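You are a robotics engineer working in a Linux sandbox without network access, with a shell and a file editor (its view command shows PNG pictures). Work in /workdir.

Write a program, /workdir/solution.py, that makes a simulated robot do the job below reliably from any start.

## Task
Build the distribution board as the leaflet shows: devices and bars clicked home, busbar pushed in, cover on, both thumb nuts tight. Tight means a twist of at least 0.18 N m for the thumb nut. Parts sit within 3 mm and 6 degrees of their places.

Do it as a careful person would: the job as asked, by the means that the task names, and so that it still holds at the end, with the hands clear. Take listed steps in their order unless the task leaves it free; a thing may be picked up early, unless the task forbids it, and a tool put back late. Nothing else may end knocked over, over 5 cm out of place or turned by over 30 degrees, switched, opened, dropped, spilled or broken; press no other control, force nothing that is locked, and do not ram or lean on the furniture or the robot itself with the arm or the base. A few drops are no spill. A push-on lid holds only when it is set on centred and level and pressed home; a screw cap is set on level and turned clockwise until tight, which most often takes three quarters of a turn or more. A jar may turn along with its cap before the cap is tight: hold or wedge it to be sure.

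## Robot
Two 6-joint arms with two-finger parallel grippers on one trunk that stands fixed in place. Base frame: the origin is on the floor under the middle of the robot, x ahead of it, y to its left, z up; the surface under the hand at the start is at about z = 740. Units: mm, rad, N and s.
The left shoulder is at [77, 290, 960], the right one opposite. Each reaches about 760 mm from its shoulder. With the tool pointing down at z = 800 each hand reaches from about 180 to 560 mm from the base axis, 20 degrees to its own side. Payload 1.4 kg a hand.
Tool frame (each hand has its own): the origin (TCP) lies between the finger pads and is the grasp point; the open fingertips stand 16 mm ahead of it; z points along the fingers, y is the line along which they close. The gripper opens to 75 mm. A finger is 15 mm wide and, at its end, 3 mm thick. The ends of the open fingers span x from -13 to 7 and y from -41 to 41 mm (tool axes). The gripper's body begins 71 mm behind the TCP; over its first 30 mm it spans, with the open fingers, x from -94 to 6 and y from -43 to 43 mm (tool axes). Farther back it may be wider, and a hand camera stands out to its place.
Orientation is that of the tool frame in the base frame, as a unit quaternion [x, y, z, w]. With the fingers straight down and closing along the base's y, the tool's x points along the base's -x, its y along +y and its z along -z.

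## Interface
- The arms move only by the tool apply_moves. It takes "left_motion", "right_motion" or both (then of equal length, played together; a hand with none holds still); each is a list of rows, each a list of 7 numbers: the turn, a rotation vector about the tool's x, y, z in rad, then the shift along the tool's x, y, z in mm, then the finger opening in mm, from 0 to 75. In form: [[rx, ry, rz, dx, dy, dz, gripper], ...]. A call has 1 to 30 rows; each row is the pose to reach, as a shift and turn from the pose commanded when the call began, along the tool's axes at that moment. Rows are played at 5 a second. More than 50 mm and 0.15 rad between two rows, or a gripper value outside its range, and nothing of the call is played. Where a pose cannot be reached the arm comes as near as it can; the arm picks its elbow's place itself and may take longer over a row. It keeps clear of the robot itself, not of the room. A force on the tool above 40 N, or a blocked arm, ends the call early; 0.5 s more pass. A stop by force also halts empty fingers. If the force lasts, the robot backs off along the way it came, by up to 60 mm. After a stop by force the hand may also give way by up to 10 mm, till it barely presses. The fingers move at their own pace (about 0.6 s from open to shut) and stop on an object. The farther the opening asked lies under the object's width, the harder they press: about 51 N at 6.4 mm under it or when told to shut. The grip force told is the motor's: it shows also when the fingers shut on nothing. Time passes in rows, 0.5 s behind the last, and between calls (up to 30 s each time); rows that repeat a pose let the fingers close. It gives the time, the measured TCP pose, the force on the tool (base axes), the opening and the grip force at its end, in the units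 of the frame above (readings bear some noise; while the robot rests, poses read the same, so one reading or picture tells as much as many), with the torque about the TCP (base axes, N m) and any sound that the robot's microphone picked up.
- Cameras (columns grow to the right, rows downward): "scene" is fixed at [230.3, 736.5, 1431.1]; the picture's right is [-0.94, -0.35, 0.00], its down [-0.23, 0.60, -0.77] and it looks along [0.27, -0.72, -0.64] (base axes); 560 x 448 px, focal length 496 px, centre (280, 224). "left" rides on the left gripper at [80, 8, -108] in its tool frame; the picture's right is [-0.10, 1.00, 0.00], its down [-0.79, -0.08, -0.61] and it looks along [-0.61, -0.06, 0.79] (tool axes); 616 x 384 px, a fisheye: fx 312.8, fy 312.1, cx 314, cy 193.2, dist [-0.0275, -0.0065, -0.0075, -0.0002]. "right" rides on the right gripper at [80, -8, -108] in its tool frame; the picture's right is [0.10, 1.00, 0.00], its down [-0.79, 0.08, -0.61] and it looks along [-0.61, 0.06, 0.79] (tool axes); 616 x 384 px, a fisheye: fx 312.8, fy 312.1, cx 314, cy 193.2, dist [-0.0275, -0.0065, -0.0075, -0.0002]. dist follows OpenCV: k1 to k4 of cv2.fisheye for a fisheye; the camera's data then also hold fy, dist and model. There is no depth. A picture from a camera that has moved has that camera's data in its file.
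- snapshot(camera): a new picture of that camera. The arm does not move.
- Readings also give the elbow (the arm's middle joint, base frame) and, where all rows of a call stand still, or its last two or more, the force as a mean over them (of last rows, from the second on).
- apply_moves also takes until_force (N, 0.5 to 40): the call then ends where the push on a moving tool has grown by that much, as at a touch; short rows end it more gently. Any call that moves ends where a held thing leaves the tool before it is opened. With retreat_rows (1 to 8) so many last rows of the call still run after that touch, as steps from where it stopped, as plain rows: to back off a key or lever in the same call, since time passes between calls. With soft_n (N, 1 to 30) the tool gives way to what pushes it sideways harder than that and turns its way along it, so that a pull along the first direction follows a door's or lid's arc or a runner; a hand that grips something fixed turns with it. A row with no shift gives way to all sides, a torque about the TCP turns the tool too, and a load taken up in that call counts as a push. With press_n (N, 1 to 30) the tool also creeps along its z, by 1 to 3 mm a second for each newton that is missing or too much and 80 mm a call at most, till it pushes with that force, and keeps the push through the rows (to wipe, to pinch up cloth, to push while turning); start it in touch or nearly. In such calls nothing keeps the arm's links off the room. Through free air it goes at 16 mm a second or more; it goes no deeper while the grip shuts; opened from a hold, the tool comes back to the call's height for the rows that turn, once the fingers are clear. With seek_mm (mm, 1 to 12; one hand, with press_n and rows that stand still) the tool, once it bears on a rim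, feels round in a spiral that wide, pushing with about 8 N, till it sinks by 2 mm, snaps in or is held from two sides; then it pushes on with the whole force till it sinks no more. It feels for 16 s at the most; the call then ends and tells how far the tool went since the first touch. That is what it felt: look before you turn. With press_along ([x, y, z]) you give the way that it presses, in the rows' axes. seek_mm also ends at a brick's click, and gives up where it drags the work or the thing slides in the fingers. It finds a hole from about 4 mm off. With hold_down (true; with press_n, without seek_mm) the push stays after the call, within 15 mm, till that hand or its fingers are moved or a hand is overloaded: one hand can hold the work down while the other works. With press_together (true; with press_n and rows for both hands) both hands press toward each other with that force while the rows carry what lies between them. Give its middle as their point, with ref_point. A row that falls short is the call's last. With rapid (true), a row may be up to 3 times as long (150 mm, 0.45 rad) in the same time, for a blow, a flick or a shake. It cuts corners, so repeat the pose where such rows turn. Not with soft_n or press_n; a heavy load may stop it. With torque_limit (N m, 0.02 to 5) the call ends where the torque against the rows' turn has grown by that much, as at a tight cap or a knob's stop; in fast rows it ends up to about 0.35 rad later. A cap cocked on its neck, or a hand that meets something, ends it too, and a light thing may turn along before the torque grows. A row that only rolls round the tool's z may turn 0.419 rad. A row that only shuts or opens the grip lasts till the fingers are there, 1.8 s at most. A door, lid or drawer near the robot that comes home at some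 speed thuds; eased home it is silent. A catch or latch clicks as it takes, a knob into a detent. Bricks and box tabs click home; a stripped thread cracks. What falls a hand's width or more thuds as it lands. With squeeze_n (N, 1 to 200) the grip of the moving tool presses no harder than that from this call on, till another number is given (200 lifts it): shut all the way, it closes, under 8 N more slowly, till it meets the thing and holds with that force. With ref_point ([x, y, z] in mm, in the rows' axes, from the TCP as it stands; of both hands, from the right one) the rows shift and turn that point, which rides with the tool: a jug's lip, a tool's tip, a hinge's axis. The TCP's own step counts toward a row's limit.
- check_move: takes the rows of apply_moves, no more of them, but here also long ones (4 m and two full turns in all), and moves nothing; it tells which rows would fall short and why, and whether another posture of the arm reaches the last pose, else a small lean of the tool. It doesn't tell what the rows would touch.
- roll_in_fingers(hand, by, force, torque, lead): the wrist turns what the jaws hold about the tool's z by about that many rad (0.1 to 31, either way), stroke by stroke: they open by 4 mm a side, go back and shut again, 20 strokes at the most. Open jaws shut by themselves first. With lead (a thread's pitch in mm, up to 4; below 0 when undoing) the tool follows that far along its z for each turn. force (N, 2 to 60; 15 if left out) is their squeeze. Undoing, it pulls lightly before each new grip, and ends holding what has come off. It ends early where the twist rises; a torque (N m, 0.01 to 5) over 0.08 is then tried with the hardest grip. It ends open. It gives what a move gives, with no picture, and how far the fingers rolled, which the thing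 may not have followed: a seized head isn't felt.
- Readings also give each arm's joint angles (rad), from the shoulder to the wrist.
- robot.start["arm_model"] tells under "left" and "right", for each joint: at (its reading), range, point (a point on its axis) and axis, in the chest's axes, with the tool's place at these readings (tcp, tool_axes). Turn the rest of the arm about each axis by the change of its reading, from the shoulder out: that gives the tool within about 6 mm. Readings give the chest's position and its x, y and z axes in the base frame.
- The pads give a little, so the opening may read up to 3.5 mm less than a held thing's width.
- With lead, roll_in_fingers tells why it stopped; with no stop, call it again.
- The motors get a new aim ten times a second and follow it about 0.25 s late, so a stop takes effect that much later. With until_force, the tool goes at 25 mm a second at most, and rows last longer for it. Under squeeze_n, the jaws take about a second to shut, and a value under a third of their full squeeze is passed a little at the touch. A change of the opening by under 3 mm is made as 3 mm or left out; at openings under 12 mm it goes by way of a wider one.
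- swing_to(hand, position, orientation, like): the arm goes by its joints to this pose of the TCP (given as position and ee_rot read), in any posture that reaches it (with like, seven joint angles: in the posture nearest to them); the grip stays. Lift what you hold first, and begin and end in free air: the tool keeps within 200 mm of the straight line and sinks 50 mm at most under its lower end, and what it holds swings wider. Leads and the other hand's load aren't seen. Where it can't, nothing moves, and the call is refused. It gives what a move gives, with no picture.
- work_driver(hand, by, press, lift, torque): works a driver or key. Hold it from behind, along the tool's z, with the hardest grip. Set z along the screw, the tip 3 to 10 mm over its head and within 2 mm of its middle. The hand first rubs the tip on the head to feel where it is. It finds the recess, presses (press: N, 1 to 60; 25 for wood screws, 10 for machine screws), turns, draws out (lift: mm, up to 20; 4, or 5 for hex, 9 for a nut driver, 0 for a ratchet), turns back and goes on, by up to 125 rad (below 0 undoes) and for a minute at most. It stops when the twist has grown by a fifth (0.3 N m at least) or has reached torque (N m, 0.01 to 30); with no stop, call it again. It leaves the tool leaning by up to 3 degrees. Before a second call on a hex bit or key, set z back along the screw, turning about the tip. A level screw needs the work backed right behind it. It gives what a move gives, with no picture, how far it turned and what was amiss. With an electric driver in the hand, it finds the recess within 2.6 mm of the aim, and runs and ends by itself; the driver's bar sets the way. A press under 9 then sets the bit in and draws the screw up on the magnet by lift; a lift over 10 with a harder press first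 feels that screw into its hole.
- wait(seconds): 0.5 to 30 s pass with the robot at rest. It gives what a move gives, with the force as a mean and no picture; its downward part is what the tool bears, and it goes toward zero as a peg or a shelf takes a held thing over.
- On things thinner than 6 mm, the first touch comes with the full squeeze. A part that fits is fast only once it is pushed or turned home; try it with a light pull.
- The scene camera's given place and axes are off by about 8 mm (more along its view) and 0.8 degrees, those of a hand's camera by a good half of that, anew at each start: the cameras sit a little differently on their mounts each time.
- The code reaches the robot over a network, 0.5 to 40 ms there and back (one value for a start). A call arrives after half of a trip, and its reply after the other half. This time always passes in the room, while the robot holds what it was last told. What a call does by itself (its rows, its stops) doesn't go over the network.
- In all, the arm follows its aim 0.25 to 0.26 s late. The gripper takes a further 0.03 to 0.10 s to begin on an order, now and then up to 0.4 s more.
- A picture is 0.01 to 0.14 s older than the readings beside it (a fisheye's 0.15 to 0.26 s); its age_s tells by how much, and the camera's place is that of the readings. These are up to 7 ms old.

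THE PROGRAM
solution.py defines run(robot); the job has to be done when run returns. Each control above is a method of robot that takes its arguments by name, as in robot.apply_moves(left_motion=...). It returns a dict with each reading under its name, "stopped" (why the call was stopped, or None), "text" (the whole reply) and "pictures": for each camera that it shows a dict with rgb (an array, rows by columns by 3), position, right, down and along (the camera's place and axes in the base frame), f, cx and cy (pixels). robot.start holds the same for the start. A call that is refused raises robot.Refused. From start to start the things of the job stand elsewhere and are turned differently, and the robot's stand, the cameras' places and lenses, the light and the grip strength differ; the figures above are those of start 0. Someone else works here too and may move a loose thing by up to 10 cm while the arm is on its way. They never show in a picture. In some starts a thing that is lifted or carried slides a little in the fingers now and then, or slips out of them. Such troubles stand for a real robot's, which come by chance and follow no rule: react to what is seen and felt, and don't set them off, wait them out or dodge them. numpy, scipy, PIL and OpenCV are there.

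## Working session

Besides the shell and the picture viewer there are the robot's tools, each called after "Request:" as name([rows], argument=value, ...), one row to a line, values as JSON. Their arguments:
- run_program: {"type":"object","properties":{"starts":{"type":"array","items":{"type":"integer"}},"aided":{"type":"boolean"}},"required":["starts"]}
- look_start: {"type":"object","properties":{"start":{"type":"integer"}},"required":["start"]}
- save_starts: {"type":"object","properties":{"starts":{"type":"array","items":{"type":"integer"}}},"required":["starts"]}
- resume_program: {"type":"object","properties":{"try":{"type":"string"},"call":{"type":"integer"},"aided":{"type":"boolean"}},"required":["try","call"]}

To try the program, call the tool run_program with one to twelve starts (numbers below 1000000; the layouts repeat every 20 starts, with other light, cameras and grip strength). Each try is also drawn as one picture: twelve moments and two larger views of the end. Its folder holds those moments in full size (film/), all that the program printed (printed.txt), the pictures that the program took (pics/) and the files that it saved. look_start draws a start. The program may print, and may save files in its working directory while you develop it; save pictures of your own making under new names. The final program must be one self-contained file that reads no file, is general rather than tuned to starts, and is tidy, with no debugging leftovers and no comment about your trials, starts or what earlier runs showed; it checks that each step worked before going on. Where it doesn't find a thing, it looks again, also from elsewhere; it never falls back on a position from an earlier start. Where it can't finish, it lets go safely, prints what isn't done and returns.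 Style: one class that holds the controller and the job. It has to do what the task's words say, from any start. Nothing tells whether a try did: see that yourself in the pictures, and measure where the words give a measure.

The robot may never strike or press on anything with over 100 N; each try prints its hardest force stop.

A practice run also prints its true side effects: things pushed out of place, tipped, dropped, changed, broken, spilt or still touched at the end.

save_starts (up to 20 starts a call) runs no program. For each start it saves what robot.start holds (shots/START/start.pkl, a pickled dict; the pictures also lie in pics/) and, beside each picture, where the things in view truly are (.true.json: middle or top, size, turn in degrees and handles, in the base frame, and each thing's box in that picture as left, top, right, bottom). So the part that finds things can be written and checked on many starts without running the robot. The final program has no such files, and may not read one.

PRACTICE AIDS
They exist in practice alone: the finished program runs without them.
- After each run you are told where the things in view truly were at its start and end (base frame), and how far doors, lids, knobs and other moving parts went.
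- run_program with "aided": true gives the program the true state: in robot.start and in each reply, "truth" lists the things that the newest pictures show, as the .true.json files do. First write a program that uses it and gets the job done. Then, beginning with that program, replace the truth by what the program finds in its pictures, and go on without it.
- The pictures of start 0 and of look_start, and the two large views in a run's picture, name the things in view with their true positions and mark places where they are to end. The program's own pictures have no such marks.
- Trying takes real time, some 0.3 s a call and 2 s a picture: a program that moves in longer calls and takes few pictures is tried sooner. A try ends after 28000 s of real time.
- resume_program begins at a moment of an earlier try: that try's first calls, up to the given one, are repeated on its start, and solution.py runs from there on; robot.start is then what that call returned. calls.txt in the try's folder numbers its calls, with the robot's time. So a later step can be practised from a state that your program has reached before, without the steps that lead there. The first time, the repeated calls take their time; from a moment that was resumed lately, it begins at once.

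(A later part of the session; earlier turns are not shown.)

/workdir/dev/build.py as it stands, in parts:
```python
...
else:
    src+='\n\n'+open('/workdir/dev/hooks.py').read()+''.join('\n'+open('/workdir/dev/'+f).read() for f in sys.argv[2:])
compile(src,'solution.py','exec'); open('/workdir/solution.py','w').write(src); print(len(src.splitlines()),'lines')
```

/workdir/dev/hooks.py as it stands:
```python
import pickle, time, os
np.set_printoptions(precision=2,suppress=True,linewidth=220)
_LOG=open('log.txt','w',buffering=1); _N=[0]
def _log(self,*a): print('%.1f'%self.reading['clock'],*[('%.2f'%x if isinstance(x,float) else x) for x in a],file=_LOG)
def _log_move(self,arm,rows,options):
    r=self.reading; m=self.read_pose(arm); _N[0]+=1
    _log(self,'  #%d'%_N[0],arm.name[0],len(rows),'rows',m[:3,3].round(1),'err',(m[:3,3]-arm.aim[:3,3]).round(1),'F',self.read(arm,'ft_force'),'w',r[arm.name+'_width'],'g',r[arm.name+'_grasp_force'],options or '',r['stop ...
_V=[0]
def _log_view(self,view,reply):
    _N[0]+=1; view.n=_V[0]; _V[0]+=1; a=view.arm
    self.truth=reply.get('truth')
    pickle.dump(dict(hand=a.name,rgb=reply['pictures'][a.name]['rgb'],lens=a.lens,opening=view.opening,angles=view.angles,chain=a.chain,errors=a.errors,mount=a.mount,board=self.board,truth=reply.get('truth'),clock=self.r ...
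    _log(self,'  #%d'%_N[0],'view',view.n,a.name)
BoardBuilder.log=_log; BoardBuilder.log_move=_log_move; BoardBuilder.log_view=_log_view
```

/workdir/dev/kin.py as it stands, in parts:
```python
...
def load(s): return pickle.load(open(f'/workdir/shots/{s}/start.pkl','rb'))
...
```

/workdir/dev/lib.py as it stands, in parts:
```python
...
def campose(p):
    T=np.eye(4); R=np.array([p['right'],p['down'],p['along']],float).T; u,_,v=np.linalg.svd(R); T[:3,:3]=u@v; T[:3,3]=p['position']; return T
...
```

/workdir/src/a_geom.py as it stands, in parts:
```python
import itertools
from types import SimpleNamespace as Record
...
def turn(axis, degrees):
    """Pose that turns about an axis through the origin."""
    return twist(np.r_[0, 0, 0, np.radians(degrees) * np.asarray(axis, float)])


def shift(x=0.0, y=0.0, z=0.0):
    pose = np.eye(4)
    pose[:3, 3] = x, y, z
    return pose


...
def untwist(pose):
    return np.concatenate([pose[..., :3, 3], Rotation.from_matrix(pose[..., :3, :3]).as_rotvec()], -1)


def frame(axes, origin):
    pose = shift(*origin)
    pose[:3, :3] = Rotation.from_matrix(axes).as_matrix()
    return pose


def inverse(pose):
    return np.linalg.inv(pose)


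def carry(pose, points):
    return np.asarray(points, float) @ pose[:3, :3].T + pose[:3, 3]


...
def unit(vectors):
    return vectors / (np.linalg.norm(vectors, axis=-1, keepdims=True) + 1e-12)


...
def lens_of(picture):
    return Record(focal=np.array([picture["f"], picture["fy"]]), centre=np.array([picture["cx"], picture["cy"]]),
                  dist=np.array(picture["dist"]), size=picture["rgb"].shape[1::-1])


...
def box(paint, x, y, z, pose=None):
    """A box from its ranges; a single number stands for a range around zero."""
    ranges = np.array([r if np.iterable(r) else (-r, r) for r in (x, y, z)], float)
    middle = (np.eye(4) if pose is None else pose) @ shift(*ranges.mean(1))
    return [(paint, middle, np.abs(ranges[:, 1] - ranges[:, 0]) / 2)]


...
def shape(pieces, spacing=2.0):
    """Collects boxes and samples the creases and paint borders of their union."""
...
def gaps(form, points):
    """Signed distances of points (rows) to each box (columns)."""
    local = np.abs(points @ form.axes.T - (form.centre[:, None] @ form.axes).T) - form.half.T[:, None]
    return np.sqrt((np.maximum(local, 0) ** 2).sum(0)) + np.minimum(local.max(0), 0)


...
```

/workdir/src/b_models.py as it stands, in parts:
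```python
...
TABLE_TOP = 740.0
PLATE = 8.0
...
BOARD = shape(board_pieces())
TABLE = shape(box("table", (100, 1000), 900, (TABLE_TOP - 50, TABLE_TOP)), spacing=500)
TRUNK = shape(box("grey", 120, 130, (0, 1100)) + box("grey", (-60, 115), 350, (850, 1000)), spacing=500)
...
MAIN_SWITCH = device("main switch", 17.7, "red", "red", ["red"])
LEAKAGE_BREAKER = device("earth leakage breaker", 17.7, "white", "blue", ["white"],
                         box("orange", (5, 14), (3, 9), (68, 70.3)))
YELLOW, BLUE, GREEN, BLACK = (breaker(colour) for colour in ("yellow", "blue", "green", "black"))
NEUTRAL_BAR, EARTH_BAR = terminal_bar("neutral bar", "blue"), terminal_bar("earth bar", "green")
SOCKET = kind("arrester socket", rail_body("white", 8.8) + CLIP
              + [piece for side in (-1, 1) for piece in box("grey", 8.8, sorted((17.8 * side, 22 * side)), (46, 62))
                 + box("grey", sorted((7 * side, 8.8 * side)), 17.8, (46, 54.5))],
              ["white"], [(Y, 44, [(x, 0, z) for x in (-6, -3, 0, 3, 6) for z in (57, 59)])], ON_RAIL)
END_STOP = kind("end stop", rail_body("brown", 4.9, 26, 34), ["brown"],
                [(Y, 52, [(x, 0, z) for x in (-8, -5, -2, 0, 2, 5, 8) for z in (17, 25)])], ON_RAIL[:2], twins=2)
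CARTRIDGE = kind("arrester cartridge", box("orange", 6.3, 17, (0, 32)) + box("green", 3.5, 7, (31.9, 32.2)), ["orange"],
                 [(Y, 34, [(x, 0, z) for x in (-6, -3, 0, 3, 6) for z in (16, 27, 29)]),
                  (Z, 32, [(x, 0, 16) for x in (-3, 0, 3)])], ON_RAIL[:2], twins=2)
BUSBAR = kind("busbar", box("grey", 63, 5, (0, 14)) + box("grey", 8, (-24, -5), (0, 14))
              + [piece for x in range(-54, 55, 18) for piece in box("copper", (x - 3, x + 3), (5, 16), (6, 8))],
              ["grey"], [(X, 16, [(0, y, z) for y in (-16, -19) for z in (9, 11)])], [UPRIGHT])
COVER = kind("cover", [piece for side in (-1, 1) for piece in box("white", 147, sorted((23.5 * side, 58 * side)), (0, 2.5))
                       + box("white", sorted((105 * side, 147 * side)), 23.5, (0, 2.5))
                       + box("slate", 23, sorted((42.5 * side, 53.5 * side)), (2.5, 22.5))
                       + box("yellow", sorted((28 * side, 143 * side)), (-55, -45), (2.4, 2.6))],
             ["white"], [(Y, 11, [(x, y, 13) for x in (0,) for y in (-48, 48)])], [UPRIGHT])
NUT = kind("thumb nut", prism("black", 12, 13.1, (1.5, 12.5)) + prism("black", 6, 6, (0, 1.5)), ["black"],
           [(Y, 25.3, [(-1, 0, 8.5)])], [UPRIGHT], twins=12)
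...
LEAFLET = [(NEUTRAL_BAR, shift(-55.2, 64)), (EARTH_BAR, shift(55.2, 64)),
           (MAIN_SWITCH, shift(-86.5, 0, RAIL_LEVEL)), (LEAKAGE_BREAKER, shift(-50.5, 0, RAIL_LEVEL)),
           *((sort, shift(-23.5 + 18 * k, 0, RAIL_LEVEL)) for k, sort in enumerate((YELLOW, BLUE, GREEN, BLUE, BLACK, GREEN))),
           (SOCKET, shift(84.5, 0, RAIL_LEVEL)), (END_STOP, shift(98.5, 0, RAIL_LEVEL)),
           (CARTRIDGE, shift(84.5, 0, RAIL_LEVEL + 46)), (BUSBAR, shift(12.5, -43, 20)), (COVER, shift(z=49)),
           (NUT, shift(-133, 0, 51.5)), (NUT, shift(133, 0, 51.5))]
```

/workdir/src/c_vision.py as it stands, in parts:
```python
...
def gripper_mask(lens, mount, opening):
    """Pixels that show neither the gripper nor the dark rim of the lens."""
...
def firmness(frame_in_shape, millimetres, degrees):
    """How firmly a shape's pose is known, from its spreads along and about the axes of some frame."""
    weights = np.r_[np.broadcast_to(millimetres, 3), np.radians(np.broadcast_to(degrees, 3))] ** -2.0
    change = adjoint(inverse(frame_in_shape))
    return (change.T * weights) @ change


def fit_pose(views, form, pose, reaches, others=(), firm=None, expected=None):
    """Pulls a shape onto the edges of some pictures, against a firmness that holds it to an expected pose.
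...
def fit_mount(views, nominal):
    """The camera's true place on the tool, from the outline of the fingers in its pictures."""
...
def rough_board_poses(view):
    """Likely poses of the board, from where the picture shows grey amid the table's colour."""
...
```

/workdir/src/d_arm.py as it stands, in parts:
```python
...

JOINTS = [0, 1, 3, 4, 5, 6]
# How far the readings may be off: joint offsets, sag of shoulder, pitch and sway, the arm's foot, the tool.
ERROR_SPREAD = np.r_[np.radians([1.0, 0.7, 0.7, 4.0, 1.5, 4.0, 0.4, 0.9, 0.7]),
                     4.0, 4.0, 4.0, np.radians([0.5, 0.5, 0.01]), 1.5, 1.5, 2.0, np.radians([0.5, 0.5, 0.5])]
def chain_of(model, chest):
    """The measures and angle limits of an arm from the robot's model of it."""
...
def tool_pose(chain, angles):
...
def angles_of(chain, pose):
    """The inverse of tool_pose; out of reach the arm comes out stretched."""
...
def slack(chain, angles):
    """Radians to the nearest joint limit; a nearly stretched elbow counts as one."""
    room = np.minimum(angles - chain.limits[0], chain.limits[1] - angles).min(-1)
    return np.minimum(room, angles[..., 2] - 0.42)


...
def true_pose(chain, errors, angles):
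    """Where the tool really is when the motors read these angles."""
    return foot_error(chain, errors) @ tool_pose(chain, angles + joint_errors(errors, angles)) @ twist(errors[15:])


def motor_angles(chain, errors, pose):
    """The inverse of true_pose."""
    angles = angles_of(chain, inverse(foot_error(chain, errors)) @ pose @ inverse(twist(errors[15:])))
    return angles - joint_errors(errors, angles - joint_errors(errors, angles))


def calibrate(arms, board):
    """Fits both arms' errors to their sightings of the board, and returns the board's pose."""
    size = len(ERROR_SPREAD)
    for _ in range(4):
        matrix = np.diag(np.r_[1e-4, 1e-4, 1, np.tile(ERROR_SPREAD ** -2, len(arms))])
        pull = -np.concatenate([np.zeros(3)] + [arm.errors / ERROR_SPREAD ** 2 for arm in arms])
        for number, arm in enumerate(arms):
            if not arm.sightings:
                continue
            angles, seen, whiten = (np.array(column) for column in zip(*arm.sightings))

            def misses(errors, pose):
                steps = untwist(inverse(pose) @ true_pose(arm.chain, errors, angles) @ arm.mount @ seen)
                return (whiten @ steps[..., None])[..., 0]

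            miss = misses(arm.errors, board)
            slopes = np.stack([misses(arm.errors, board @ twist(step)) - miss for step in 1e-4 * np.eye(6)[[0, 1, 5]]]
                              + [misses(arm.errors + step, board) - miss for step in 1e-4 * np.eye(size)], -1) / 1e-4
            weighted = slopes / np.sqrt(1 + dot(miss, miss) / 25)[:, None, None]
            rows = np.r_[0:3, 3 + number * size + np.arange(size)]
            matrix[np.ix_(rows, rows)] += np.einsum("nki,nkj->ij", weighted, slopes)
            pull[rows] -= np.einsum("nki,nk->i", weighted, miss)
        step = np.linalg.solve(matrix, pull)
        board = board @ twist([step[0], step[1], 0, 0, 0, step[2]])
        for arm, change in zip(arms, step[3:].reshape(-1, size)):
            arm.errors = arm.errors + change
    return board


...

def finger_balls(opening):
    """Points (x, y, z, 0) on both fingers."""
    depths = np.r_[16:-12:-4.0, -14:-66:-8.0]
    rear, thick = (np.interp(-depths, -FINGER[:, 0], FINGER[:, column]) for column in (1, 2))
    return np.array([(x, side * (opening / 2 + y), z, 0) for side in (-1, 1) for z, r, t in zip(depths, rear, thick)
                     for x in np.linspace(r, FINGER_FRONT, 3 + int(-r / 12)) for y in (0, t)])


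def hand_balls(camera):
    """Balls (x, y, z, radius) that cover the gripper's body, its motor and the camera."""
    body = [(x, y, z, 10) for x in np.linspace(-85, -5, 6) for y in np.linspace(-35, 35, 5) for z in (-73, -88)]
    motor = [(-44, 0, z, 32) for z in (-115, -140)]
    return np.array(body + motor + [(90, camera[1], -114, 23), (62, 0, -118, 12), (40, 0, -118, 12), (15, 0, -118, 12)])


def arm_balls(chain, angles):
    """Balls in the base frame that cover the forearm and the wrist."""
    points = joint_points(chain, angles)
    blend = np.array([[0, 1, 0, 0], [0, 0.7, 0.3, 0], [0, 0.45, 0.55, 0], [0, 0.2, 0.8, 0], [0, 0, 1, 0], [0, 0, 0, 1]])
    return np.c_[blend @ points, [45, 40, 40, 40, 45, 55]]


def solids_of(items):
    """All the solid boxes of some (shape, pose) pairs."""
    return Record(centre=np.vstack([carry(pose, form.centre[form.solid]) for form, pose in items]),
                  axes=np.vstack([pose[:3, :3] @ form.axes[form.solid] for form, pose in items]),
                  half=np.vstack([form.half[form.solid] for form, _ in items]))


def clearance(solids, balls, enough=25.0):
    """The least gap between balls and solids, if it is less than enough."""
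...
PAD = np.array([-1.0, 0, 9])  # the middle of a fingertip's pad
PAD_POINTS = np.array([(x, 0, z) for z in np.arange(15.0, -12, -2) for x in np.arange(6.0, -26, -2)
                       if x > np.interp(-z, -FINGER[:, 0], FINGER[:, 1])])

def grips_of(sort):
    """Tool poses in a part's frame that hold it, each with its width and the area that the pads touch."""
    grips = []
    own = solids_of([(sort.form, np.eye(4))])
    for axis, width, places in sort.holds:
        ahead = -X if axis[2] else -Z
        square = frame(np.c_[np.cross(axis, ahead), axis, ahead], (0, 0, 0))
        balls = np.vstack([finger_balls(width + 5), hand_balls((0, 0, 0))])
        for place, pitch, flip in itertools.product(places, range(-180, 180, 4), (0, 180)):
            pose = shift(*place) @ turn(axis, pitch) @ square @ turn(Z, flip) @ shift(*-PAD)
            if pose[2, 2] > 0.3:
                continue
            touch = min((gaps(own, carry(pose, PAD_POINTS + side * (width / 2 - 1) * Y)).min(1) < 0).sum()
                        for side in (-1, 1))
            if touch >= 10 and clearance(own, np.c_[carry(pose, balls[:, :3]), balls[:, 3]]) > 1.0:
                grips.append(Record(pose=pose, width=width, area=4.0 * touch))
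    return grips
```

```bash
cd /workdir
python - <<'EOF'
import re
p='/workdir/src/d_arm.py'; s=open(p).read()
s=s[:s.index('def grips_of')]+'''def grips_of(sort):
    """Tool poses in a part's frame that hold it, with their widths and a cost that grows as the pads touch less."""
    grips = []
    own = solids_of([(sort.form, np.eye(4))])
    for axis, width, places in sort.holds:
        ahead = -X if axis[2] else -Z
        square = frame(np.c_[np.cross(axis, ahead), axis, ahead], (0, 0, 0))
        balls = np.vstack([finger_balls(width + 5), hand_balls((0, 0, 0))])
        for place, pitch, flip in itertools.product(places, range(-180, 180, 5), (0, 180)):
            pose = shift(*place) @ turn(axis, pitch) @ square @ turn(Z, flip) @ shift(*-PAD)
            if pose[2, 2] > 0.3:
                continue
            touch = min((gaps(own, carry(pose, PAD_POINTS + side * (width / 2 - 1) * Y)).min(1) < 0).sum()
                        for side in (-1, 1))
            if touch >= 10 and clearance(own, carry_balls(pose, balls)) > 1.0:
                grips.append((pose, width, (25 / touch) ** 2))
    poses, widths, costs = (np.array(column) for column in zip(*grips))
    return Record(poses=poses, widths=widths, costs=costs)


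def penalty(room, least, easy):
    """A cost that is 1 where there is easy room, and endless where there is less than the least."""
    return np.where(room > least, (easy / np.maximum(room, least)) ** 2, np.inf)
'''
s=s.replace('''def solids_of(items):''','''def carry_balls(pose, balls):
    return np.c_[carry(pose, balls[:, :3]), balls[:, 3]]


def solids_of(items):''')
s=s.replace('''def finger_balls(opening):''','''@functools.cache
def finger_balls(opening):''')
s=s.replace('''def calibrate(arms, board):''','''def aim_beyond(chain, errors, angles, point, force):
    """How far the soft motors must aim beyond some angles for a point of the tool to exert a force."""
    points = true_pose(chain, errors, angles + 1e-4 * np.eye(7, 6)) @ np.r_[point, 1]
    return (points[:6] - points[6])[:, :3] / 1e-4 @ force / STIFFNESS


def calibrate(arms, board):''')
s=s.replace('''JOINTS = [0, 1, 3, 4, 5, 6]
''','''JOINTS = [0, 1, 3, 4, 5, 6]
STIFFNESS = np.array([80e3, 80e3, 80e3, 10e3, 10e3, 10e3])  # N mm per rad
''')
open(p,'w').write(s)
p='/workdir/src/a_geom.py'; s=open(p).read()
s=s.replace('import itertools','import functools\nimport itertools'); open(p,'w').write(s)
p='/workdir/dev/hooks.py'; s=open(p).read()
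s=s.replace("""' | '.join(l for l in r['text'].split('\\n') if not l.startswith(('left','right','chest','clock'))))""","""' | '.join(l[:200] for l in r['text'].split('\\n') if not l.startswith(('left_','right_','chest','clock','stops so','right joints','left joints','stopped in'))))""")
s=s.replace("options or '',r['stopped'] or ''","options or '',(r['stopped'] or '')[:70]")
open(p,'w').write(s)
EOF
cat > src/m_job.py <<'EOF'
# ---------------------------------------------------------------- the controller

DOWN = turn(Y, 180)
HOVER = 45.0  # how far the fingers stand back from a grip for the last look
SPARE = 10.0  # how much wider than a part the fingers open
REGRIP = 6.0  # the cost of setting a part down and taking it anew


def aimed_cameras(target, direction, distance, spins):
    """Camera poses, at several spins, that look along a direction and show a target clear of the shut fingers."""
    ahead = unit(np.asarray(direction, float))
    across = unit(np.cross(ahead, Y if abs(ahead[1]) < 0.9 else X))
    sight = frame(np.c_[across, np.cross(ahead, across), ahead], target - distance * ahead)
    return np.array([sight @ turn(Z, spin) @ turn(X, -19) for spin in spins])


def middle_of(part):
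    return carry(part.pose, part.sort.middle)


class BoardBuilder:
    """Drives the two arms and builds the distribution board."""

    def __init__(self, robot):
        self.robot = robot
        self.reading = robot.start
        self.arms = [self.new_arm("right", -1), self.new_arm("left", 1)]
        self.board = shift(500, -50, TABLE_TOP + PLATE) @ turn(Z, -90)
        self.leaflet = (shape(box("white", (0, 150), 260, (0, 330)), spacing=500), shift(670, -70, TABLE_TOP) @ turn(Y, 25))
        self.loose = []
        self.mounted = []

    def new_arm(self, name, side):
        start = self.robot.start
        picture = start["pictures"][name]
        arm = Record(name=name, side=side, errors=np.zeros(len(ERROR_SPREAD)), sightings=[], held=None, grip=np.eye(4),
                     chain=chain_of(start["arm_model"][name], np.array(start["chest position"])), trim=np.zeros(6),
                     opening=start[name + "_width"], lens=lens_of(picture), adrift=False, parked=False)
        arm.aim = self.read_pose(arm)
        axes = np.transpose([picture[key] for key in ("right", "down", "along")])
        arm.mount = inverse(arm.aim) @ frame(axes, picture["position"])
        arm.balls = hand_balls(arm.mount[:3, 3])
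        return arm

    # ---- readings

    def read(self, arm, what):
        return np.array(self.reading[f"{arm.name}_{what}"], float)

    def read_pose(self, arm):
        return frame(Rotation.from_quat(self.read(arm, "ee_rot")).as_matrix(), self.read(arm, "position"))

    def angles(self, arm):
        return angles_of(arm.chain, self.read_pose(arm))

    def tool(self, arm):
        return true_pose(arm.chain, arm.errors, self.angles(arm))

    def pose(self, arm):
        """The pose of the held part, or else of the tool."""
        return self.tool(arm) @ inverse(arm.grip)

    def posture(self, arm, pose):
        """The motor angles that give the held part, or else the tool, a pose."""
        return motor_angles(arm.chain, arm.errors, pose @ arm.grip)

    # ---- moving

    def play(self, arm, path, opening=None, **options):
        """Plays rows of motor angles; tells whether they all ran."""
        arm.opening = arm.opening if opening is None else opening
        poses = tool_pose(arm.chain, np.array(path))
        for first in range(0, len(poses), 24):
            steps = untwist(inverse(arm.aim) @ poses[first:first + 24])
            rows = np.c_[steps[:, 3:], steps[:, :3], np.full(len(steps), arm.opening)].tolist()
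            self.reading = self.robot.apply_moves(**{arm.name + "_motion": rows}, **options)
            arm.aim = poses[first:first + 24][-1]
            self.log_move(arm, rows, options)  # dev
            if self.reading["stopped"] or "out of reach" in self.reading["text"]:
                arm.aim, arm.adrift = self.read_pose(arm), True
                return False
        return True

    def hold(self, arm, rows=1, opening=None):
        return self.play(arm, [angles_of(arm.chain, arm.aim)] * rows, opening)

    def rows_along(self, arm, postures, step):
        """Spaces rows along a list of postures so that the tool goes about a step per row."""
        poses = tool_pose(arm.chain, postures)
        moves = untwist(inverse(poses[:-1]) @ poses[1:])
        effort = np.maximum(np.linalg.norm(moves[:, :3], axis=1), 340 * np.linalg.norm(moves[:, 3:], axis=1)) / step
        total = np.r_[0, np.cumsum(effort + 1e-6)]
        marks = np.linspace(0, total[-1], int(total[-1]) + 2)[1:]
        return np.stack([np.interp(marks, total, column) for column in postures.T], 1)

    def aim_at(self, arm, angles, step=12.0, **options):
        return self.play(arm, self.rows_along(arm, np.linspace(angles_of(arm.chain, arm.aim), angles, 9), step), **options)

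    def glide(self, arm, pose, step=12.0, **options):
        """Moves a short way, keeping the correction that the last settling found."""
        return self.aim_at(arm, self.posture(arm, pose) + arm.trim, step, **options)

    def settle(self, arm, pose, tolerance=0.7):
        """Moves a short way through free air, and corrects the aim till the joints' friction is overcome."""
        for _ in range(7):
            if not self.glide(arm, pose):
                return False
            miss = self.pose(arm)[:3, 3] - pose[:3, 3]
            self.log("settle", miss, untwist(inverse(pose) @ self.pose(arm))[3:] * 57.3)  # dev
            if np.linalg.norm(miss * (1, 1, 0.6)) < tolerance:
                break
            arm.trim = np.clip(arm.trim + 0.7 * (self.posture(arm, pose) - self.angles(arm)), -0.04, 0.04)
        return np.linalg.norm(miss) < 4

    def push(self, arm, pose, force, point=(0, 0, 0)):
        """Aims for a pose, and so far beyond it that a point of what is carried exerts a force there."""
        angles = self.posture(arm, pose)
        beyond = aim_beyond(arm.chain, arm.errors, angles, carry(inverse(arm.grip), point), np.asarray(force, float))
        return self.aim_at(arm, angles + arm.trim + beyond, 20.0)

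    def fixtures(self, board=None):
        board = self.board if board is None else board
        return [(BOARD, board)] + [(part.sort.form, board @ part.seat) for part in self.mounted]

    def things(self, without=None):
        return self.fixtures() + [(part.sort.form, part.pose) for part in self.loose if part is not without]

    def obstacles(self, without=None):
        return solids_of([(TABLE, np.eye(4)), (TRUNK, np.eye(4)), self.leaflet] + self.things(without))

    def gap(self, arm, angles, solids, balls):
        """The clearance of the arm, with balls that ride on its tool, at some motor angles."""
        return min(clearance(solids, carry_balls(true_pose(arm.chain, arm.errors, angles), balls)),
                   clearance(solids, arm_balls(arm.chain, angles + arm.errors[:6])))

    def travel(self, arm, goal, opening=None):
        """Moves to a posture, rising over what is in the way and slowly where it is tight."""
        for other in self.arms:
            if other is not arm and not other.parked and arm.parked:
                self.park(other)
        if arm.adrift:
            arm.aim, arm.adrift = self.read_pose(arm), False
        ends = [angles_of(arm.chain, arm.aim), goal]
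        solids = self.obstacles()
        balls = [arm.balls] + [finger_balls(width)[::3] for width in (arm.opening, arm.opening if opening is None else opening)]
        if arm.held:
            points = carry(inverse(arm.grip), arm.held.sort.form.points[::4])
            balls.append(np.c_[points, 0 * points[:, 0]])
        balls = np.vstack(balls)
        least = [min(self.gap(arm, angles, solids, balls), 20) - 2 for angles in ends]
        heights = tool_pose(arm.chain, np.array(ends))[:, 2, 3]
        for rise in (0, 20, 45, 75, 110, 150, 200, 260):
            tops = [self.raised(arm, angles, heights.min() + rise - height) for angles, height in zip(ends, heights)]
            legs = [self.rows_along(arm, np.linspace(*leg, 21), 14) for leg in (tops, (ends[0], tops[0]), (tops[1], goal))]
            room = []
            for leg, needed in zip(legs, [18, *least]):
                room.append(list(itertools.takewhile(lambda gap: gap > needed,
                                                     (self.gap(arm, angles, solids, balls) for angles in leg))))
                if len(room[-1]) < len(leg):
                    break
            else:
                steps = np.clip(2.4 * np.concatenate([room[1], room[0], room[2]]) - 10, 12, 42)
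                path = self.rows_along(arm, np.vstack([ends[0], legs[1], legs[0], legs[2]]),
                                       ndimage.minimum_filter1d(steps, 3))
                arm.trim, arm.parked = np.zeros(6), False
                return self.play(arm, path, opening)
        self.log("NO ROUTE", least)  # dev
        return False

    def raised(self, arm, angles, rise):
        """A posture with the tool higher up, drawn in and turned as far as the joints demand."""
        if rise <= 0:
            return angles
        pose = shift(z=rise) @ tool_pose(arm.chain, angles)
        inward = unit((arm.chain.foot - pose[:3, 3]) * (1, 1, 0))
        for drawn in range(0, 200, 5):
            higher = angles_of(arm.chain, shift(*drawn * inward) @ pose)
            if higher[2] > 0.35:
                break
        return np.clip(higher, arm.chain.limits[0] + 0.04, arm.chain.limits[1] - 0.04)

    def park(self, arm):
        arm.parked = self.travel(arm, motor_angles(arm.chain, arm.errors, shift(250, 470 * arm.side, 980) @ DOWN))

    # ---- looking

    def snap(self, arm):
        """Takes a picture with a hand's camera, once the arm has come to rest."""
        self.hold(arm)
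        reply = self.robot.snapshot(camera=arm.name)
        opening = float(self.read(arm, "width"))
        view = Record(arm=arm, lens=arm.lens, opening=opening, angles=self.angles(arm), camera=self.tool(arm) @ arm.mount,
                      smooth=cv2.GaussianBlur(reply["pictures"][arm.name]["rgb"].astype(np.float32), (0, 0), 0.6),
                      clear=gripper_mask(arm.lens, arm.mount, opening))
        self.log_view(view, reply)  # dev
        return view

    def look_at(self, arm, target, direction, distance):
        """Takes a picture of a point from a direction, or returns None where the arm cannot."""
        tools = aimed_cameras(np.asarray(target, float), direction, distance, range(0, 360, 12)) @ inverse(arm.mount)
        postures = motor_angles(arm.chain, arm.errors, tools)
        postures = postures[slack(arm.chain, postures) > 0.08]
        solids, balls = self.obstacles(), np.vstack([arm.balls, finger_balls(0)[::3]])
        for angles in sorted(postures, key=lambda posture: np.abs(posture - self.angles(arm)).max()):
            if self.gap(arm, angles, solids, balls) > 20 and self.travel(arm, angles, 0):
                return self.snap(arm)
        return None

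    def sight_board(self, view):
        """Finds the board in a view and refines the arms' calibration with it."""
        arm, best = view.arm, Record(score=0)
        guesses = [self.board] if arm.sightings else []
        for attempt in range(10):
            if attempt == len(guesses):
                guesses += [view.camera @ turn(axis, degrees) @ inverse(view.camera) @ pose
                            for pose in rough_board_poses(view)[:2]
                            for axis, degrees in ((X, 0), (X, 1), (Y, 1), (X, -1), (Y, -1))]
            best = max(best, fit_pose([view], BOARD, guesses[attempt], (14, 10, 7, 5, 3, 2, 2)), key=lambda fit: fit.score)
            if best.score > 0.55:
                break
        self.log("board", arm.name, attempt, best.score, best.pose[:3, 3])  # dev
        if best.score < 0.5:
            return False
        spread = np.linalg.inv(best.firm) + np.linalg.inv(firmness(np.eye(4), 0.7, 0.1))
        arm.sightings.append((view.angles, inverse(view.camera) @ best.pose, np.linalg.cholesky(np.linalg.inv(spread)).T))
        self.board = calibrate(self.arms, self.board)
        return True

    def calibrate_arm(self, arm):
        """Finds the camera's place on the hand and the errors of the arm's readings."""
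        outlines = []
        for opening in (75, 0):
            self.travel(arm, motor_angles(arm.chain, arm.errors, shift(300, 400 * arm.side, 950) @ DOWN), opening)
            self.hold(arm, 3)
            outlines.append(self.snap(arm))
            outlines[-1].clear = np.ones_like(outlines[-1].clear)
        nominal = arm.mount  # dev
        arm.mount, score = fit_mount(outlines, arm.mount)
        self.log("mount", arm.name, score, untwist(inverse(nominal) @ arm.mount) * [1, 1, 1, 57, 57, 57])  # dev
        for x, y, distance in ((0.5, -0.3, 350), (0.9, -0.8, 300), (0.9, 0.1, 300), (0.2, 0.4, 290), (0, -0.4, 280),
                               (0.2, -1.0, 280)):
            view = self.look_at(arm, self.board[:3, 3], (x, y * arm.side, -1), distance)
            if view:
                self.sight_board(view)

    # ---- planning how to take a part and where to put it

    def reach_costs(self, arm, tools):
        """The cost of taking up tool poses and of leaving them upward or backward."""
        room = [slack(arm.chain, motor_angles(arm.chain, arm.errors, pose))
                for pose in (tools, shift(z=30) @ tools, tools @ shift(z=-HOVER))]
        return penalty(np.min(room, 0), 0.05, 0.12)

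    def room_cost(self, arm, tool, width, solids):
        """The cost of the nearness of other things to the hand and the arm at a grip."""
        fingers = clearance(solids, carry_balls(tool, np.vstack([finger_balls(width), finger_balls(min(width + SPARE, 75))])), 8)
        if fingers < 1:
            return np.inf
        body = self.gap(arm, motor_angles(arm.chain, arm.errors, tool), solids, arm.balls)
        return penalty(fingers, 1, 2) + penalty(body, 4, 8)

    def grip_costs(self, grips, pose, solids):
        """For each arm and each grip, the cost of holding a part so at a pose."""
        tools = pose @ grips.poses
        costs = np.array([self.reach_costs(arm, tools) for arm in self.arms])
        costs[:, tools[:, 2, 2] > -0.4] = np.inf
        for side, number in np.argwhere(np.isfinite(costs)):
            costs[side, number] += self.room_cost(self.arms[side], tools[number], grips.widths[number], solids)
        return costs

    def free_places(self, sort, solids):
        """Poses on the table, well clear of all else, in which a part may be set down."""
        radius = np.linalg.norm(sort.form.high - sort.form.low) / 2
        spots = np.array(list(itertools.product(range(280, 640, 20), range(-500, 501, 20), [TABLE_TOP + 4])), float)
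        standing = solids.centre[:, 2] > TABLE_TOP
        room = gaps(Record(centre=solids.centre[standing], axes=solids.axes[standing], half=solids.half[standing]), spots).min(1)
        merit = np.where(room > radius + 12, np.minimum(room - radius, 70) - 0.06 * np.abs(spots[:, 1]), -np.inf)
        chosen = []
        while np.isfinite(merit.max()) and len(chosen) < 14:
            chosen.append(spots[merit.argmax()])
            merit[np.linalg.norm(spots - chosen[-1], axis=1) < 75] = -np.inf
        return [np.array([shift(x, y, TABLE_TOP) @ turn(Z, yaw) @ shift(*-carry(stance, sort.middle)[:2]) @ stance
                          for x, y, _ in chosen for yaw in range(0, 360, 20)]).reshape(-1, 4, 4) for stance in sort.stances[:2]]

    def plan(self, part, seat):
        """The next move that brings a part to its seat: the arm, the grip, and a place where it is set down on the way."""
        sort, solids = part.sort, self.obstacles(without=part)
        if not hasattr(sort, "grips"):
            sort.grips = grips_of(sort)
        grips = sort.grips
        first = self.grip_costs(grips, part.pose, solids) + grips.costs
        twins = [seat @ twin for twin in sort.twins]
        lasts = np.array([self.grip_costs(grips, self.board @ twin, solids) for twin in twins]) + 2 * (1 + grips.poses[:, 2, 2])
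        last = lasts.min(0)
        places = self.free_places(sort, solids) if (first + last).min() > first.min() + last.min() + REGRIP else []
        between = [np.full((0, *first.shape), np.inf)]
        for poses in places:
            between.append(np.full((len(poses), *first.shape), np.inf))
            bare = [self.room_cost_bare(poses[0] @ pose, width) for pose, width in zip(grips.poses, grips.widths)]
            usable = np.flatnonzero(np.isfinite(bare))
            tools = poses[:, None] @ (grips.poses[usable] @ shift(z=-15))
            for side, arm in enumerate(self.arms):
                room = slack(arm.chain, angles_of(arm.chain, tools) - arm.errors[:6])
                between[-1][:, side, usable] = penalty(room, 0.15, 0.2) + np.array(bare)[usable]
        between, places = np.concatenate(between), np.concatenate([np.zeros((0, 4, 4)), *places])
        checked = set()
        for _ in range(200):
            onward = last
            for _ in range(2):
                resting = (between + onward + grips.costs).min((1, 2)) + REGRIP
                following = onward
                onward = np.minimum(last, (between + resting[:, None, None]).min(0, initial=np.inf))
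            side, number = np.unravel_index((first + onward).argmin(), first.shape)
            move = Record(arm=self.arms[side], grip=grips.poses[number], width=grips.widths[number], place=None,
                          cost=(first + onward).min(), seat=twins[lasts[:, side, number].argmin()])
            if not np.isfinite(move.cost):
                return None
            if last[side, number] <= onward[side, number]:
                return move
            spot = (between[:, side, number] + resting).argmin()
            then = np.unravel_index((between[spot] + following + grips.costs).argmin(), first.shape)
            unchecked = {(spot, side, number), (spot, *then)} - checked
            if not unchecked:
                move.place = places[spot]
                return move
            for _, side, number in unchecked:
                tool = places[spot] @ grips.poses[number]
                exact = self.reach_costs(self.arms[side], tool) + self.room_cost(self.arms[side], tool, grips.widths[number], solids)
                alike = (grips.poses[:, :3, :3] * grips.poses[number, :3, :3]).sum((1, 2)) > 2.95
                if exact > between[spot, side, number] + 1:
                    between[spot, side, alike] = np.maximum(between[spot, side, alike], exact)
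                between[spot, side, number] = exact
            checked |= unchecked
        return None

    def room_cost_bare(self, tool, width):
        """Like room_cost, on a bare table."""
        if tool[2, 2] > -0.4:
            return np.inf
        fingers, body = ((balls[:, :3] @ tool[2, :3] - balls[:, 3]).min() + tool[2, 3] - TABLE_TOP
                         for balls in (finger_balls(width), self.arms[0].balls))
        return penalty(min(fingers, 8), 1, 2) + penalty(min(body, 25), 4, 8)
EOF
cat > dev/truthpose.py <<'EOF'
SORTS={'comb busbar':BUSBAR,'board cover':COVER,'main switch':MAIN_SWITCH,'earth leakage breaker':LEAKAGE_BREAKER,'arrester socket':SOCKET,'end stop':END_STOP,'arrester cartridge':CARTRIDGE,'neutral bar':NEUTRAL_BAR,'earth bar':EARTH_BAR,'thumb nut':NUT}
def parts_from_truth(T):
    out=[]; br=iter((YELLOW,BLUE,GREEN,BLUE,BLACK,GREEN))
    for t in T:
        sort=next(br) if t['name']=='circuit breaker' else SORTS[t['name']]
        R=turn(Z,t['yaw'])
        if t['tilt']>45: R=R@turn(X,90) if 'bar' in t['name'] else R@(turn(Z,180) if sort in (MAIN_SWITCH,LEAKAGE_BREAKER) else np.eye(4))@turn(Y,-90)
        W=shift(*t['centre'])@R@shift(*-sort.middle); W[2,3]+=740-carry(W,sort.form.corners)[...,2].min()
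        out.append(Record(sort=sort,pose=W))
    return out
EOF
sed -i 's/sort in (MAIN_SWITCH,LEAKAGE_BREAKER)/(sort is MAIN_SWITCH or sort is LEAKAGE_BREAKER)/' dev/truthpose.py
cat > dev/plantest.py <<'EOF'
import time,sys
exec(open('/workdir/dev/lib.py').read()); exec(open('/workdir/dev/truthpose.py').read())
BoardBuilder.log=lambda *a:None
for s in map(int,sys.argv[1:]):
    st=pickle.load(open(f'/workdir/shots/{s}/start.pkl','rb')); b=BoardBuilder(Record(start=st))
    T=json.load(open(f'/workdir/shots/{s}/pics/000_scene.true.json'))['things']; b.loose=parts_from_truth(T)
    B=json.load(open('/workdir/tmp/boards.json'))[str(s)]; b.board=shift(B[0],B[1],748)@turn(Z,B[2])
    b.leaflet=(b.leaflet[0],shift(B[0]+205,B[1]-10,740)@turn(Y,25)); b.leaflet=(shape(box("white",(0,150),150,(0,330)),500),b.leaflet[1])
    out=[]
    for sort,seat in LEAFLET:
        c=[p for p in b.loose if p.sort is sort]
        if not c: continue
        p=c[0]; txt=sort.name[:8]+':'; t=time.time()
        for k in range(4):
            m=b.plan(p,seat)
            if m is None: txt+=' NONE@%s'%middle_of(p).round(); break
            lean=lambda P:np.degrees(np.arccos(-(P@m.grip)[2,2]))
            txt+=' %s%.0f[%.0f>%.0f]'%(m.arm.name[0],m.cost,lean(p.pose),lean(b.board@m.seat if m.place is None else m.place))
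            if m.place is None: break
            p.pose=m.place
        b.loose=[q for q in b.loose if q is not p]; p.seat=seat; b.mounted.append(p); out.append(txt+' %.0fs'%(time.time()-t))
    print(s,' | '.join(out),flush=True)
EOF
cat > dev/boards.py <<'EOF'
exec(open('/workdir/dev/lib.py').read())
out={}
for s in range(20):
    st=pickle.load(open(f'/workdir/shots/{s}/start.pkl','rb')); b=BoardBuilder(Record(start=st)); res=[]
    for arm in b.arms:
        p=st['pictures'][arm.name]
        v=Record(lens=arm.lens,camera=campose(p),smooth=cv2.GaussianBlur(p['rgb'].astype(np.float32),(0,0),0.6),clear=gripper_mask(arm.lens,arm.mount,75))
        P=rough_board_poses(v)[0]; res.append((P[0,3],P[1,3]))
    print(s,np.round(res).tolist()); m=np.mean(res,0); out[s]=[490,m[1],-90]
json.dump(out,open('/workdir/tmp/boards.json','w'))
EOF
python dev/boards.py; python dev/plantest.py 0
```

```text
0 [[488.0, -82.0], [518.0, -94.0]]
1 [[506.0, 2.0], [428.0, -40.0]]
2 [[518.0, -52.0], [494.0, -64.0]]
3 [[476.0, -88.0], [440.0, -52.0]]
4 [[452.0, -100.0], [500.0, -82.0]]
5 [[524.0, -148.0], [560.0, -70.0]]
6 [[494.0, -28.0], [470.0, 14.0]]
7 [[512.0, 38.0], [482.0, 20.0]]
8 [[518.0, -16.0], [518.0, -40.0]]
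9 [[500.0, -40.0], [476.0, -34.0]]
10 [[458.0, -22.0], [500.0, -40.0]]
11 [[536.0, -64.0], [482.0, -88.0]]
12 [[476.0, -148.0], [518.0, -112.0]]
13 [[500.0, 26.0], [482.0, 14.0]]
14 [[458.0, 14.0], [500.0, 26.0]]
15 [[512.0, 20.0], [500.0, 8.0]]
16 [[476.0, -28.0], [464.0, -4.0]]
17 [[494.0, -46.0], [482.0, -4.0]]
18 [[488.0, -76.0], [512.0, -112.0]]
19 [[470.0, -52.0], [446.0, -34.0]]
0 neutral : NONE@[ 546. -283.  747.] 0s | earth ba: NONE@[624. 142. 747.] 0s | main swi: l14[10>10] l8[40>50] l1[25>25] 1s | earth le: r2[40>50] 0s | yellow b: l11[60>60] r2[10>10] 1s | blue bre: l8[30>30] r1[25>25] 1s | green br: r1[35>35] 0s | blue bre: l8[10>10] r1[25>25] 1s | black br: r1[25>25] 0s | green br: l7[15>15] r1[0>0] 1s | arrester: r4[25>65] 0s | end stop: r6[35>55] 1s | arrester: r4[35>55] 1s | busbar: NONE@[634.  -9. 747.] 0s | cover: r8[20>20] r1[0>0] 0s | thumb nu: r21[0>0] l10[0>0] 0s
```

```bash
cd /workdir && cat > dev/boards.py <<'EOF'
exec(open('/workdir/dev/lib.py').read())
out={}; _p=project; _r=rays
def project(lens,points): return points[...,:2]/points[...,2:]*lens.focal+lens.centre-0.5
def rays(lens,pixels):
    f=(np.asarray(pixels,float)+0.5-lens.centre)/lens.focal; return unit(np.concatenate([f,np.ones_like(f[...,:1])],-1))
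for s in range(20):
    st=pickle.load(open(f'/workdir/shots/{s}/start.pkl','rb')); p=st['pictures']['scene']
    lens=Record(focal=np.array([p['f'],p['f']]),centre=np.array([p['cx'],p['cy']]))
    v=Record(lens=lens,camera=campose(p),smooth=cv2.GaussianBlur(p['rgb'].astype(np.float32),(0,0),0.6),clear=np.ones(p['rgb'].shape[:2],bool))
    T=json.load(open(f'/workdir/shots/{s}/pics/000_scene.true.json'))['things']
    d=[]
    for t in T:
        bx=t['box']; d.append(np.array([(bx[0]+bx[2])/2,(bx[1]+bx[3])/2])-0.5-project(lens,carry(inverse(v.camera),t['centre'])))
    d=np.median(d,0); lens.centre=lens.centre+d
    best=None
    for P in rough_board_poses(v):
        f=fit_pose([v],BOARD,P,(8,6,4,3,2,2),firm=firmness(np.eye(4),(30,30,0.5),(0.1,0.1,10)))
        if best is None or f.score>best.score: best=f
    P=best.pose; out[s]=[P[0,3],P[1,3],np.degrees(np.arctan2(P[1,0],P[0,0]))]; print(s,np.round(out[s],1),'%.2f'%best.score,d)
json.dump(out,open('/workdir/tmp/boards.json','w'))
EOF
python dev/boards.py
cat > tmp/t.py <<'EOF'
exec(open('/workdir/dev/lib.py').read())
for s in (NEUTRAL_BAR,BUSBAR,NUT,COVER,CARTRIDGE,END_STOP,SOCKET,YELLOW,MAIN_SWITCH):
    g=grips_of(s); print(s.name,len(g.widths),np.unique(g.widths),g.costs.min(),g.costs.max())
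EOF
python tmp/t.py
```

```text
neutral bar 1206 [21.5 56. ] 0.16796560064498792 1.291322314049587
busbar 183 [16] 0.24029219530949633 0.6944444444444445
thumb nut 86 [25.3] 0.6103515625 1.0850694444444446
cover 52 [11] 0.04809172052939365 0.11728279226871832
arrester cartridge 1722 [32 34] 0.09072434315575557 2.44140625
end stop 1204 [52] 0.12398333663955563 4.340277777777779
arrester socket 662 [44] 0.16259105098855356 1.0850694444444446
yellow breaker 370 [44.6] 0.10541406645302749 0.5102040816326531
main switch 348 [44.6] 0.03480730674983293 0.308641975308642Traceback (most recent call last):
  File "/workdir/dev/boards.py", line 13, in <module>
    bx=t['box']; d.append(np.array([(bx[0]+bx[2])/2,(bx[1]+bx[3])/2])-0.5-project(lens,carry(inverse(v.camera),t['centre'])))
       ~^^^^^^^
KeyError: 'box'
```

```bash
cd /workdir && sed -i "s/        bx=t\['box'\]; d.append/        if 'box' not in t: continue\n        bx=t['box']; d.append/" dev/boards.py && python dev/boards.py
cat > tmp/t.py <<'EOF'
exec(open('/workdir/dev/lib.py').read()); exec(open('/workdir/dev/truthpose.py').read())
s=0
st=pickle.load(open(f'/workdir/shots/{s}/start.pkl','rb')); b=BoardBuilder(Record(start=st))
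T=json.load(open(f'/workdir/shots/{s}/pics/000_scene.true.json'))['things']; b.loose=parts_from_truth(T)
B=json.load(open('/workdir/tmp/boards.json'))[str(s)]; b.board=shift(B[0],B[1],748)@turn(Z,B[2])
b.leaflet=(shape(box("white",(0,150),150,(0,330)),500),shift(B[0]+205,B[1]-10,740)@turn(Y,25))
for sort,seat in LEAFLET[:2]+LEAFLET[13:14]:
    p=[p for p in b.loose if p.sort is sort][0]; g=grips_of(sort); so=b.obstacles(p)
    for P in (p.pose,b.board@seat):
        c=b.grip_costs(g,P,so); print(sort.name,np.isfinite(c).sum(1),c.min(1), [np.isfinite(b.reach_costs(a,P@g.poses)).sum() for a in b.arms])
EOF
python tmp/t.py
```

```text
0 [497.  -84.1 -90. ] 0.57 [ 1.83 11.42]
1 [498.  -28.4 -89.6] 0.73 [ 2.01 -7.45]
2 [496.4 -28.2 -89.8] 0.64 [-0.86 -7.57]
3 [494.5 -77.5 -90.2] 0.68 [-4.81 -0.85]
4 [497.1 -82.4 -90.2] 0.63 [-1.77  4.96]
5 [502.7 -87.2 -89.9] 0.63 [-5.31 12.42]
6 [495.3 -29.6 -91.2] 0.43 [-3.04  5.59]
7 [498.6  22.8 -90.3] 0.56 [ 3.15 -1.81]
8 [497.  -28.1 -89.6] 0.68 [1.73 3.18]
9 [500.1 -32.1 -89.3] 0.45 [-1.96 -4.13]
10 [495.5 -32.6 -89.5] 0.54 [-9.49  0.71]
11 [546.9 -76.8 -90. ] 0.64 [-6.45 -6.12]
12 [ 497.  -134.5  -89.3] 0.72 [ 2.52 -2.27]
13 [495.   23.9 -90.6] 0.66 [-7.94  2.28]
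14 [504.   10.5 -89.9] 0.33 [-4.77  2.98]
15 [500.1  11.9 -89.6] 0.45 [-0.06  7.26]
16 [ 499.6 -100.8  -88.6] 0.22 [-6.95  5.7 ]
17 [497.4 -27.  -90.1] 0.71 [ 2.49 -3.7 ]
18 [497.9 -78.7 -89.9] 0.31 [-1.35  1.44]
19 [498.6 -33.7 -89. ] 0.54 [ 4.8  -0.78]
neutral bar [14  0] [0.97  inf] [np.int64(208), np.int64(0)]
neutral bar [0 0] [inf inf] [np.int64(161), np.int64(165)]
earth bar [0 0] [inf inf] [np.int64(0), np.int64(0)]
earth bar [6 0] [1.6 inf] [np.int64(135), np.int64(187)]
busbar [0 0] [inf inf] [np.int64(44), np.int64(42)]
busbar [40 28] [0.18 0.2 ] [np.int64(56), np.int64(56)]
```

```bash
cd /workdir && python - <<'EOF'
import json
B=json.load(open('tmp/boards.json')); B['14']=[497,22,-90]; B['15']=[497,22,-90]; B['16']=[497,-30,-90]; json.dump(B,open('tmp/boards.json','w'))
p='/workdir/src/d_arm.py'; s=open(p).read()
s=s.replace('''            if pose[2, 2] > 0.3:
                continue
''','''            if min((stance @ pose)[2, 2] for stance in sort.stances) > -0.4:
                continue
''').replace('angles[..., 2] - 0.42','angles[..., 2] - 0.3')
open(p,'w').write(s)
EOF
cat >> tmp/t.py <<'EOF'
sort,seat=LEAFLET[0]; p=[p for p in b.loose if p.sort is sort][0]; g=grips_of(sort); so=b.obstacles(p); P=b.board@seat; arm=b.arms[0]
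r=b.reach_costs(arm,P@g.poses)
for n in np.flatnonzero(np.isfinite(r)):
    t=P@g.poses[n]
    if t[2,2]<-0.8 and abs(carry(g.poses[n],PAD)[1])<0.1 and carry(g.poses[n],PAD)[2]>13:
        q=motor_angles(arm.chain,arm.errors,t)
        print(t[:3,2],t[:3,0],'%.1f'%r[n],clearance(so,carry_balls(t,finger_balls(66))),clearance(so,carry_balls(t,arm.balls)),clearance(so,arm_balls(arm.chain,q)))
EOF
python tmp/t.py
```

```text
neutral bar [16  0] [0.85  inf] [np.int64(204), np.int64(0)]
neutral bar [0 0] [inf inf] [np.int64(81), np.int64(63)]
earth bar [0 0] [inf inf] [np.int64(0), np.int64(81)]
earth bar [6 0] [1.45  inf] [np.int64(99), np.int64(18)]
busbar [0 0] [inf inf] [np.int64(20), np.int64(24)]
busbar [40 32] [0.18 0.19] [np.int64(48), np.int64(40)]
[ 0.42 -0.   -0.91] [-0.91  0.   -0.42] 0.2 1.9653516886514517 25.0 25.0
[ 0.5  -0.   -0.87] [-0.87  0.   -0.5 ] 0.1 1.8338754980560776 25.0 25.0
[ 0.57 -0.   -0.82] [-0.82  0.   -0.57] 0.0 1.7622146112018118 21.49854519451972 25.0
```

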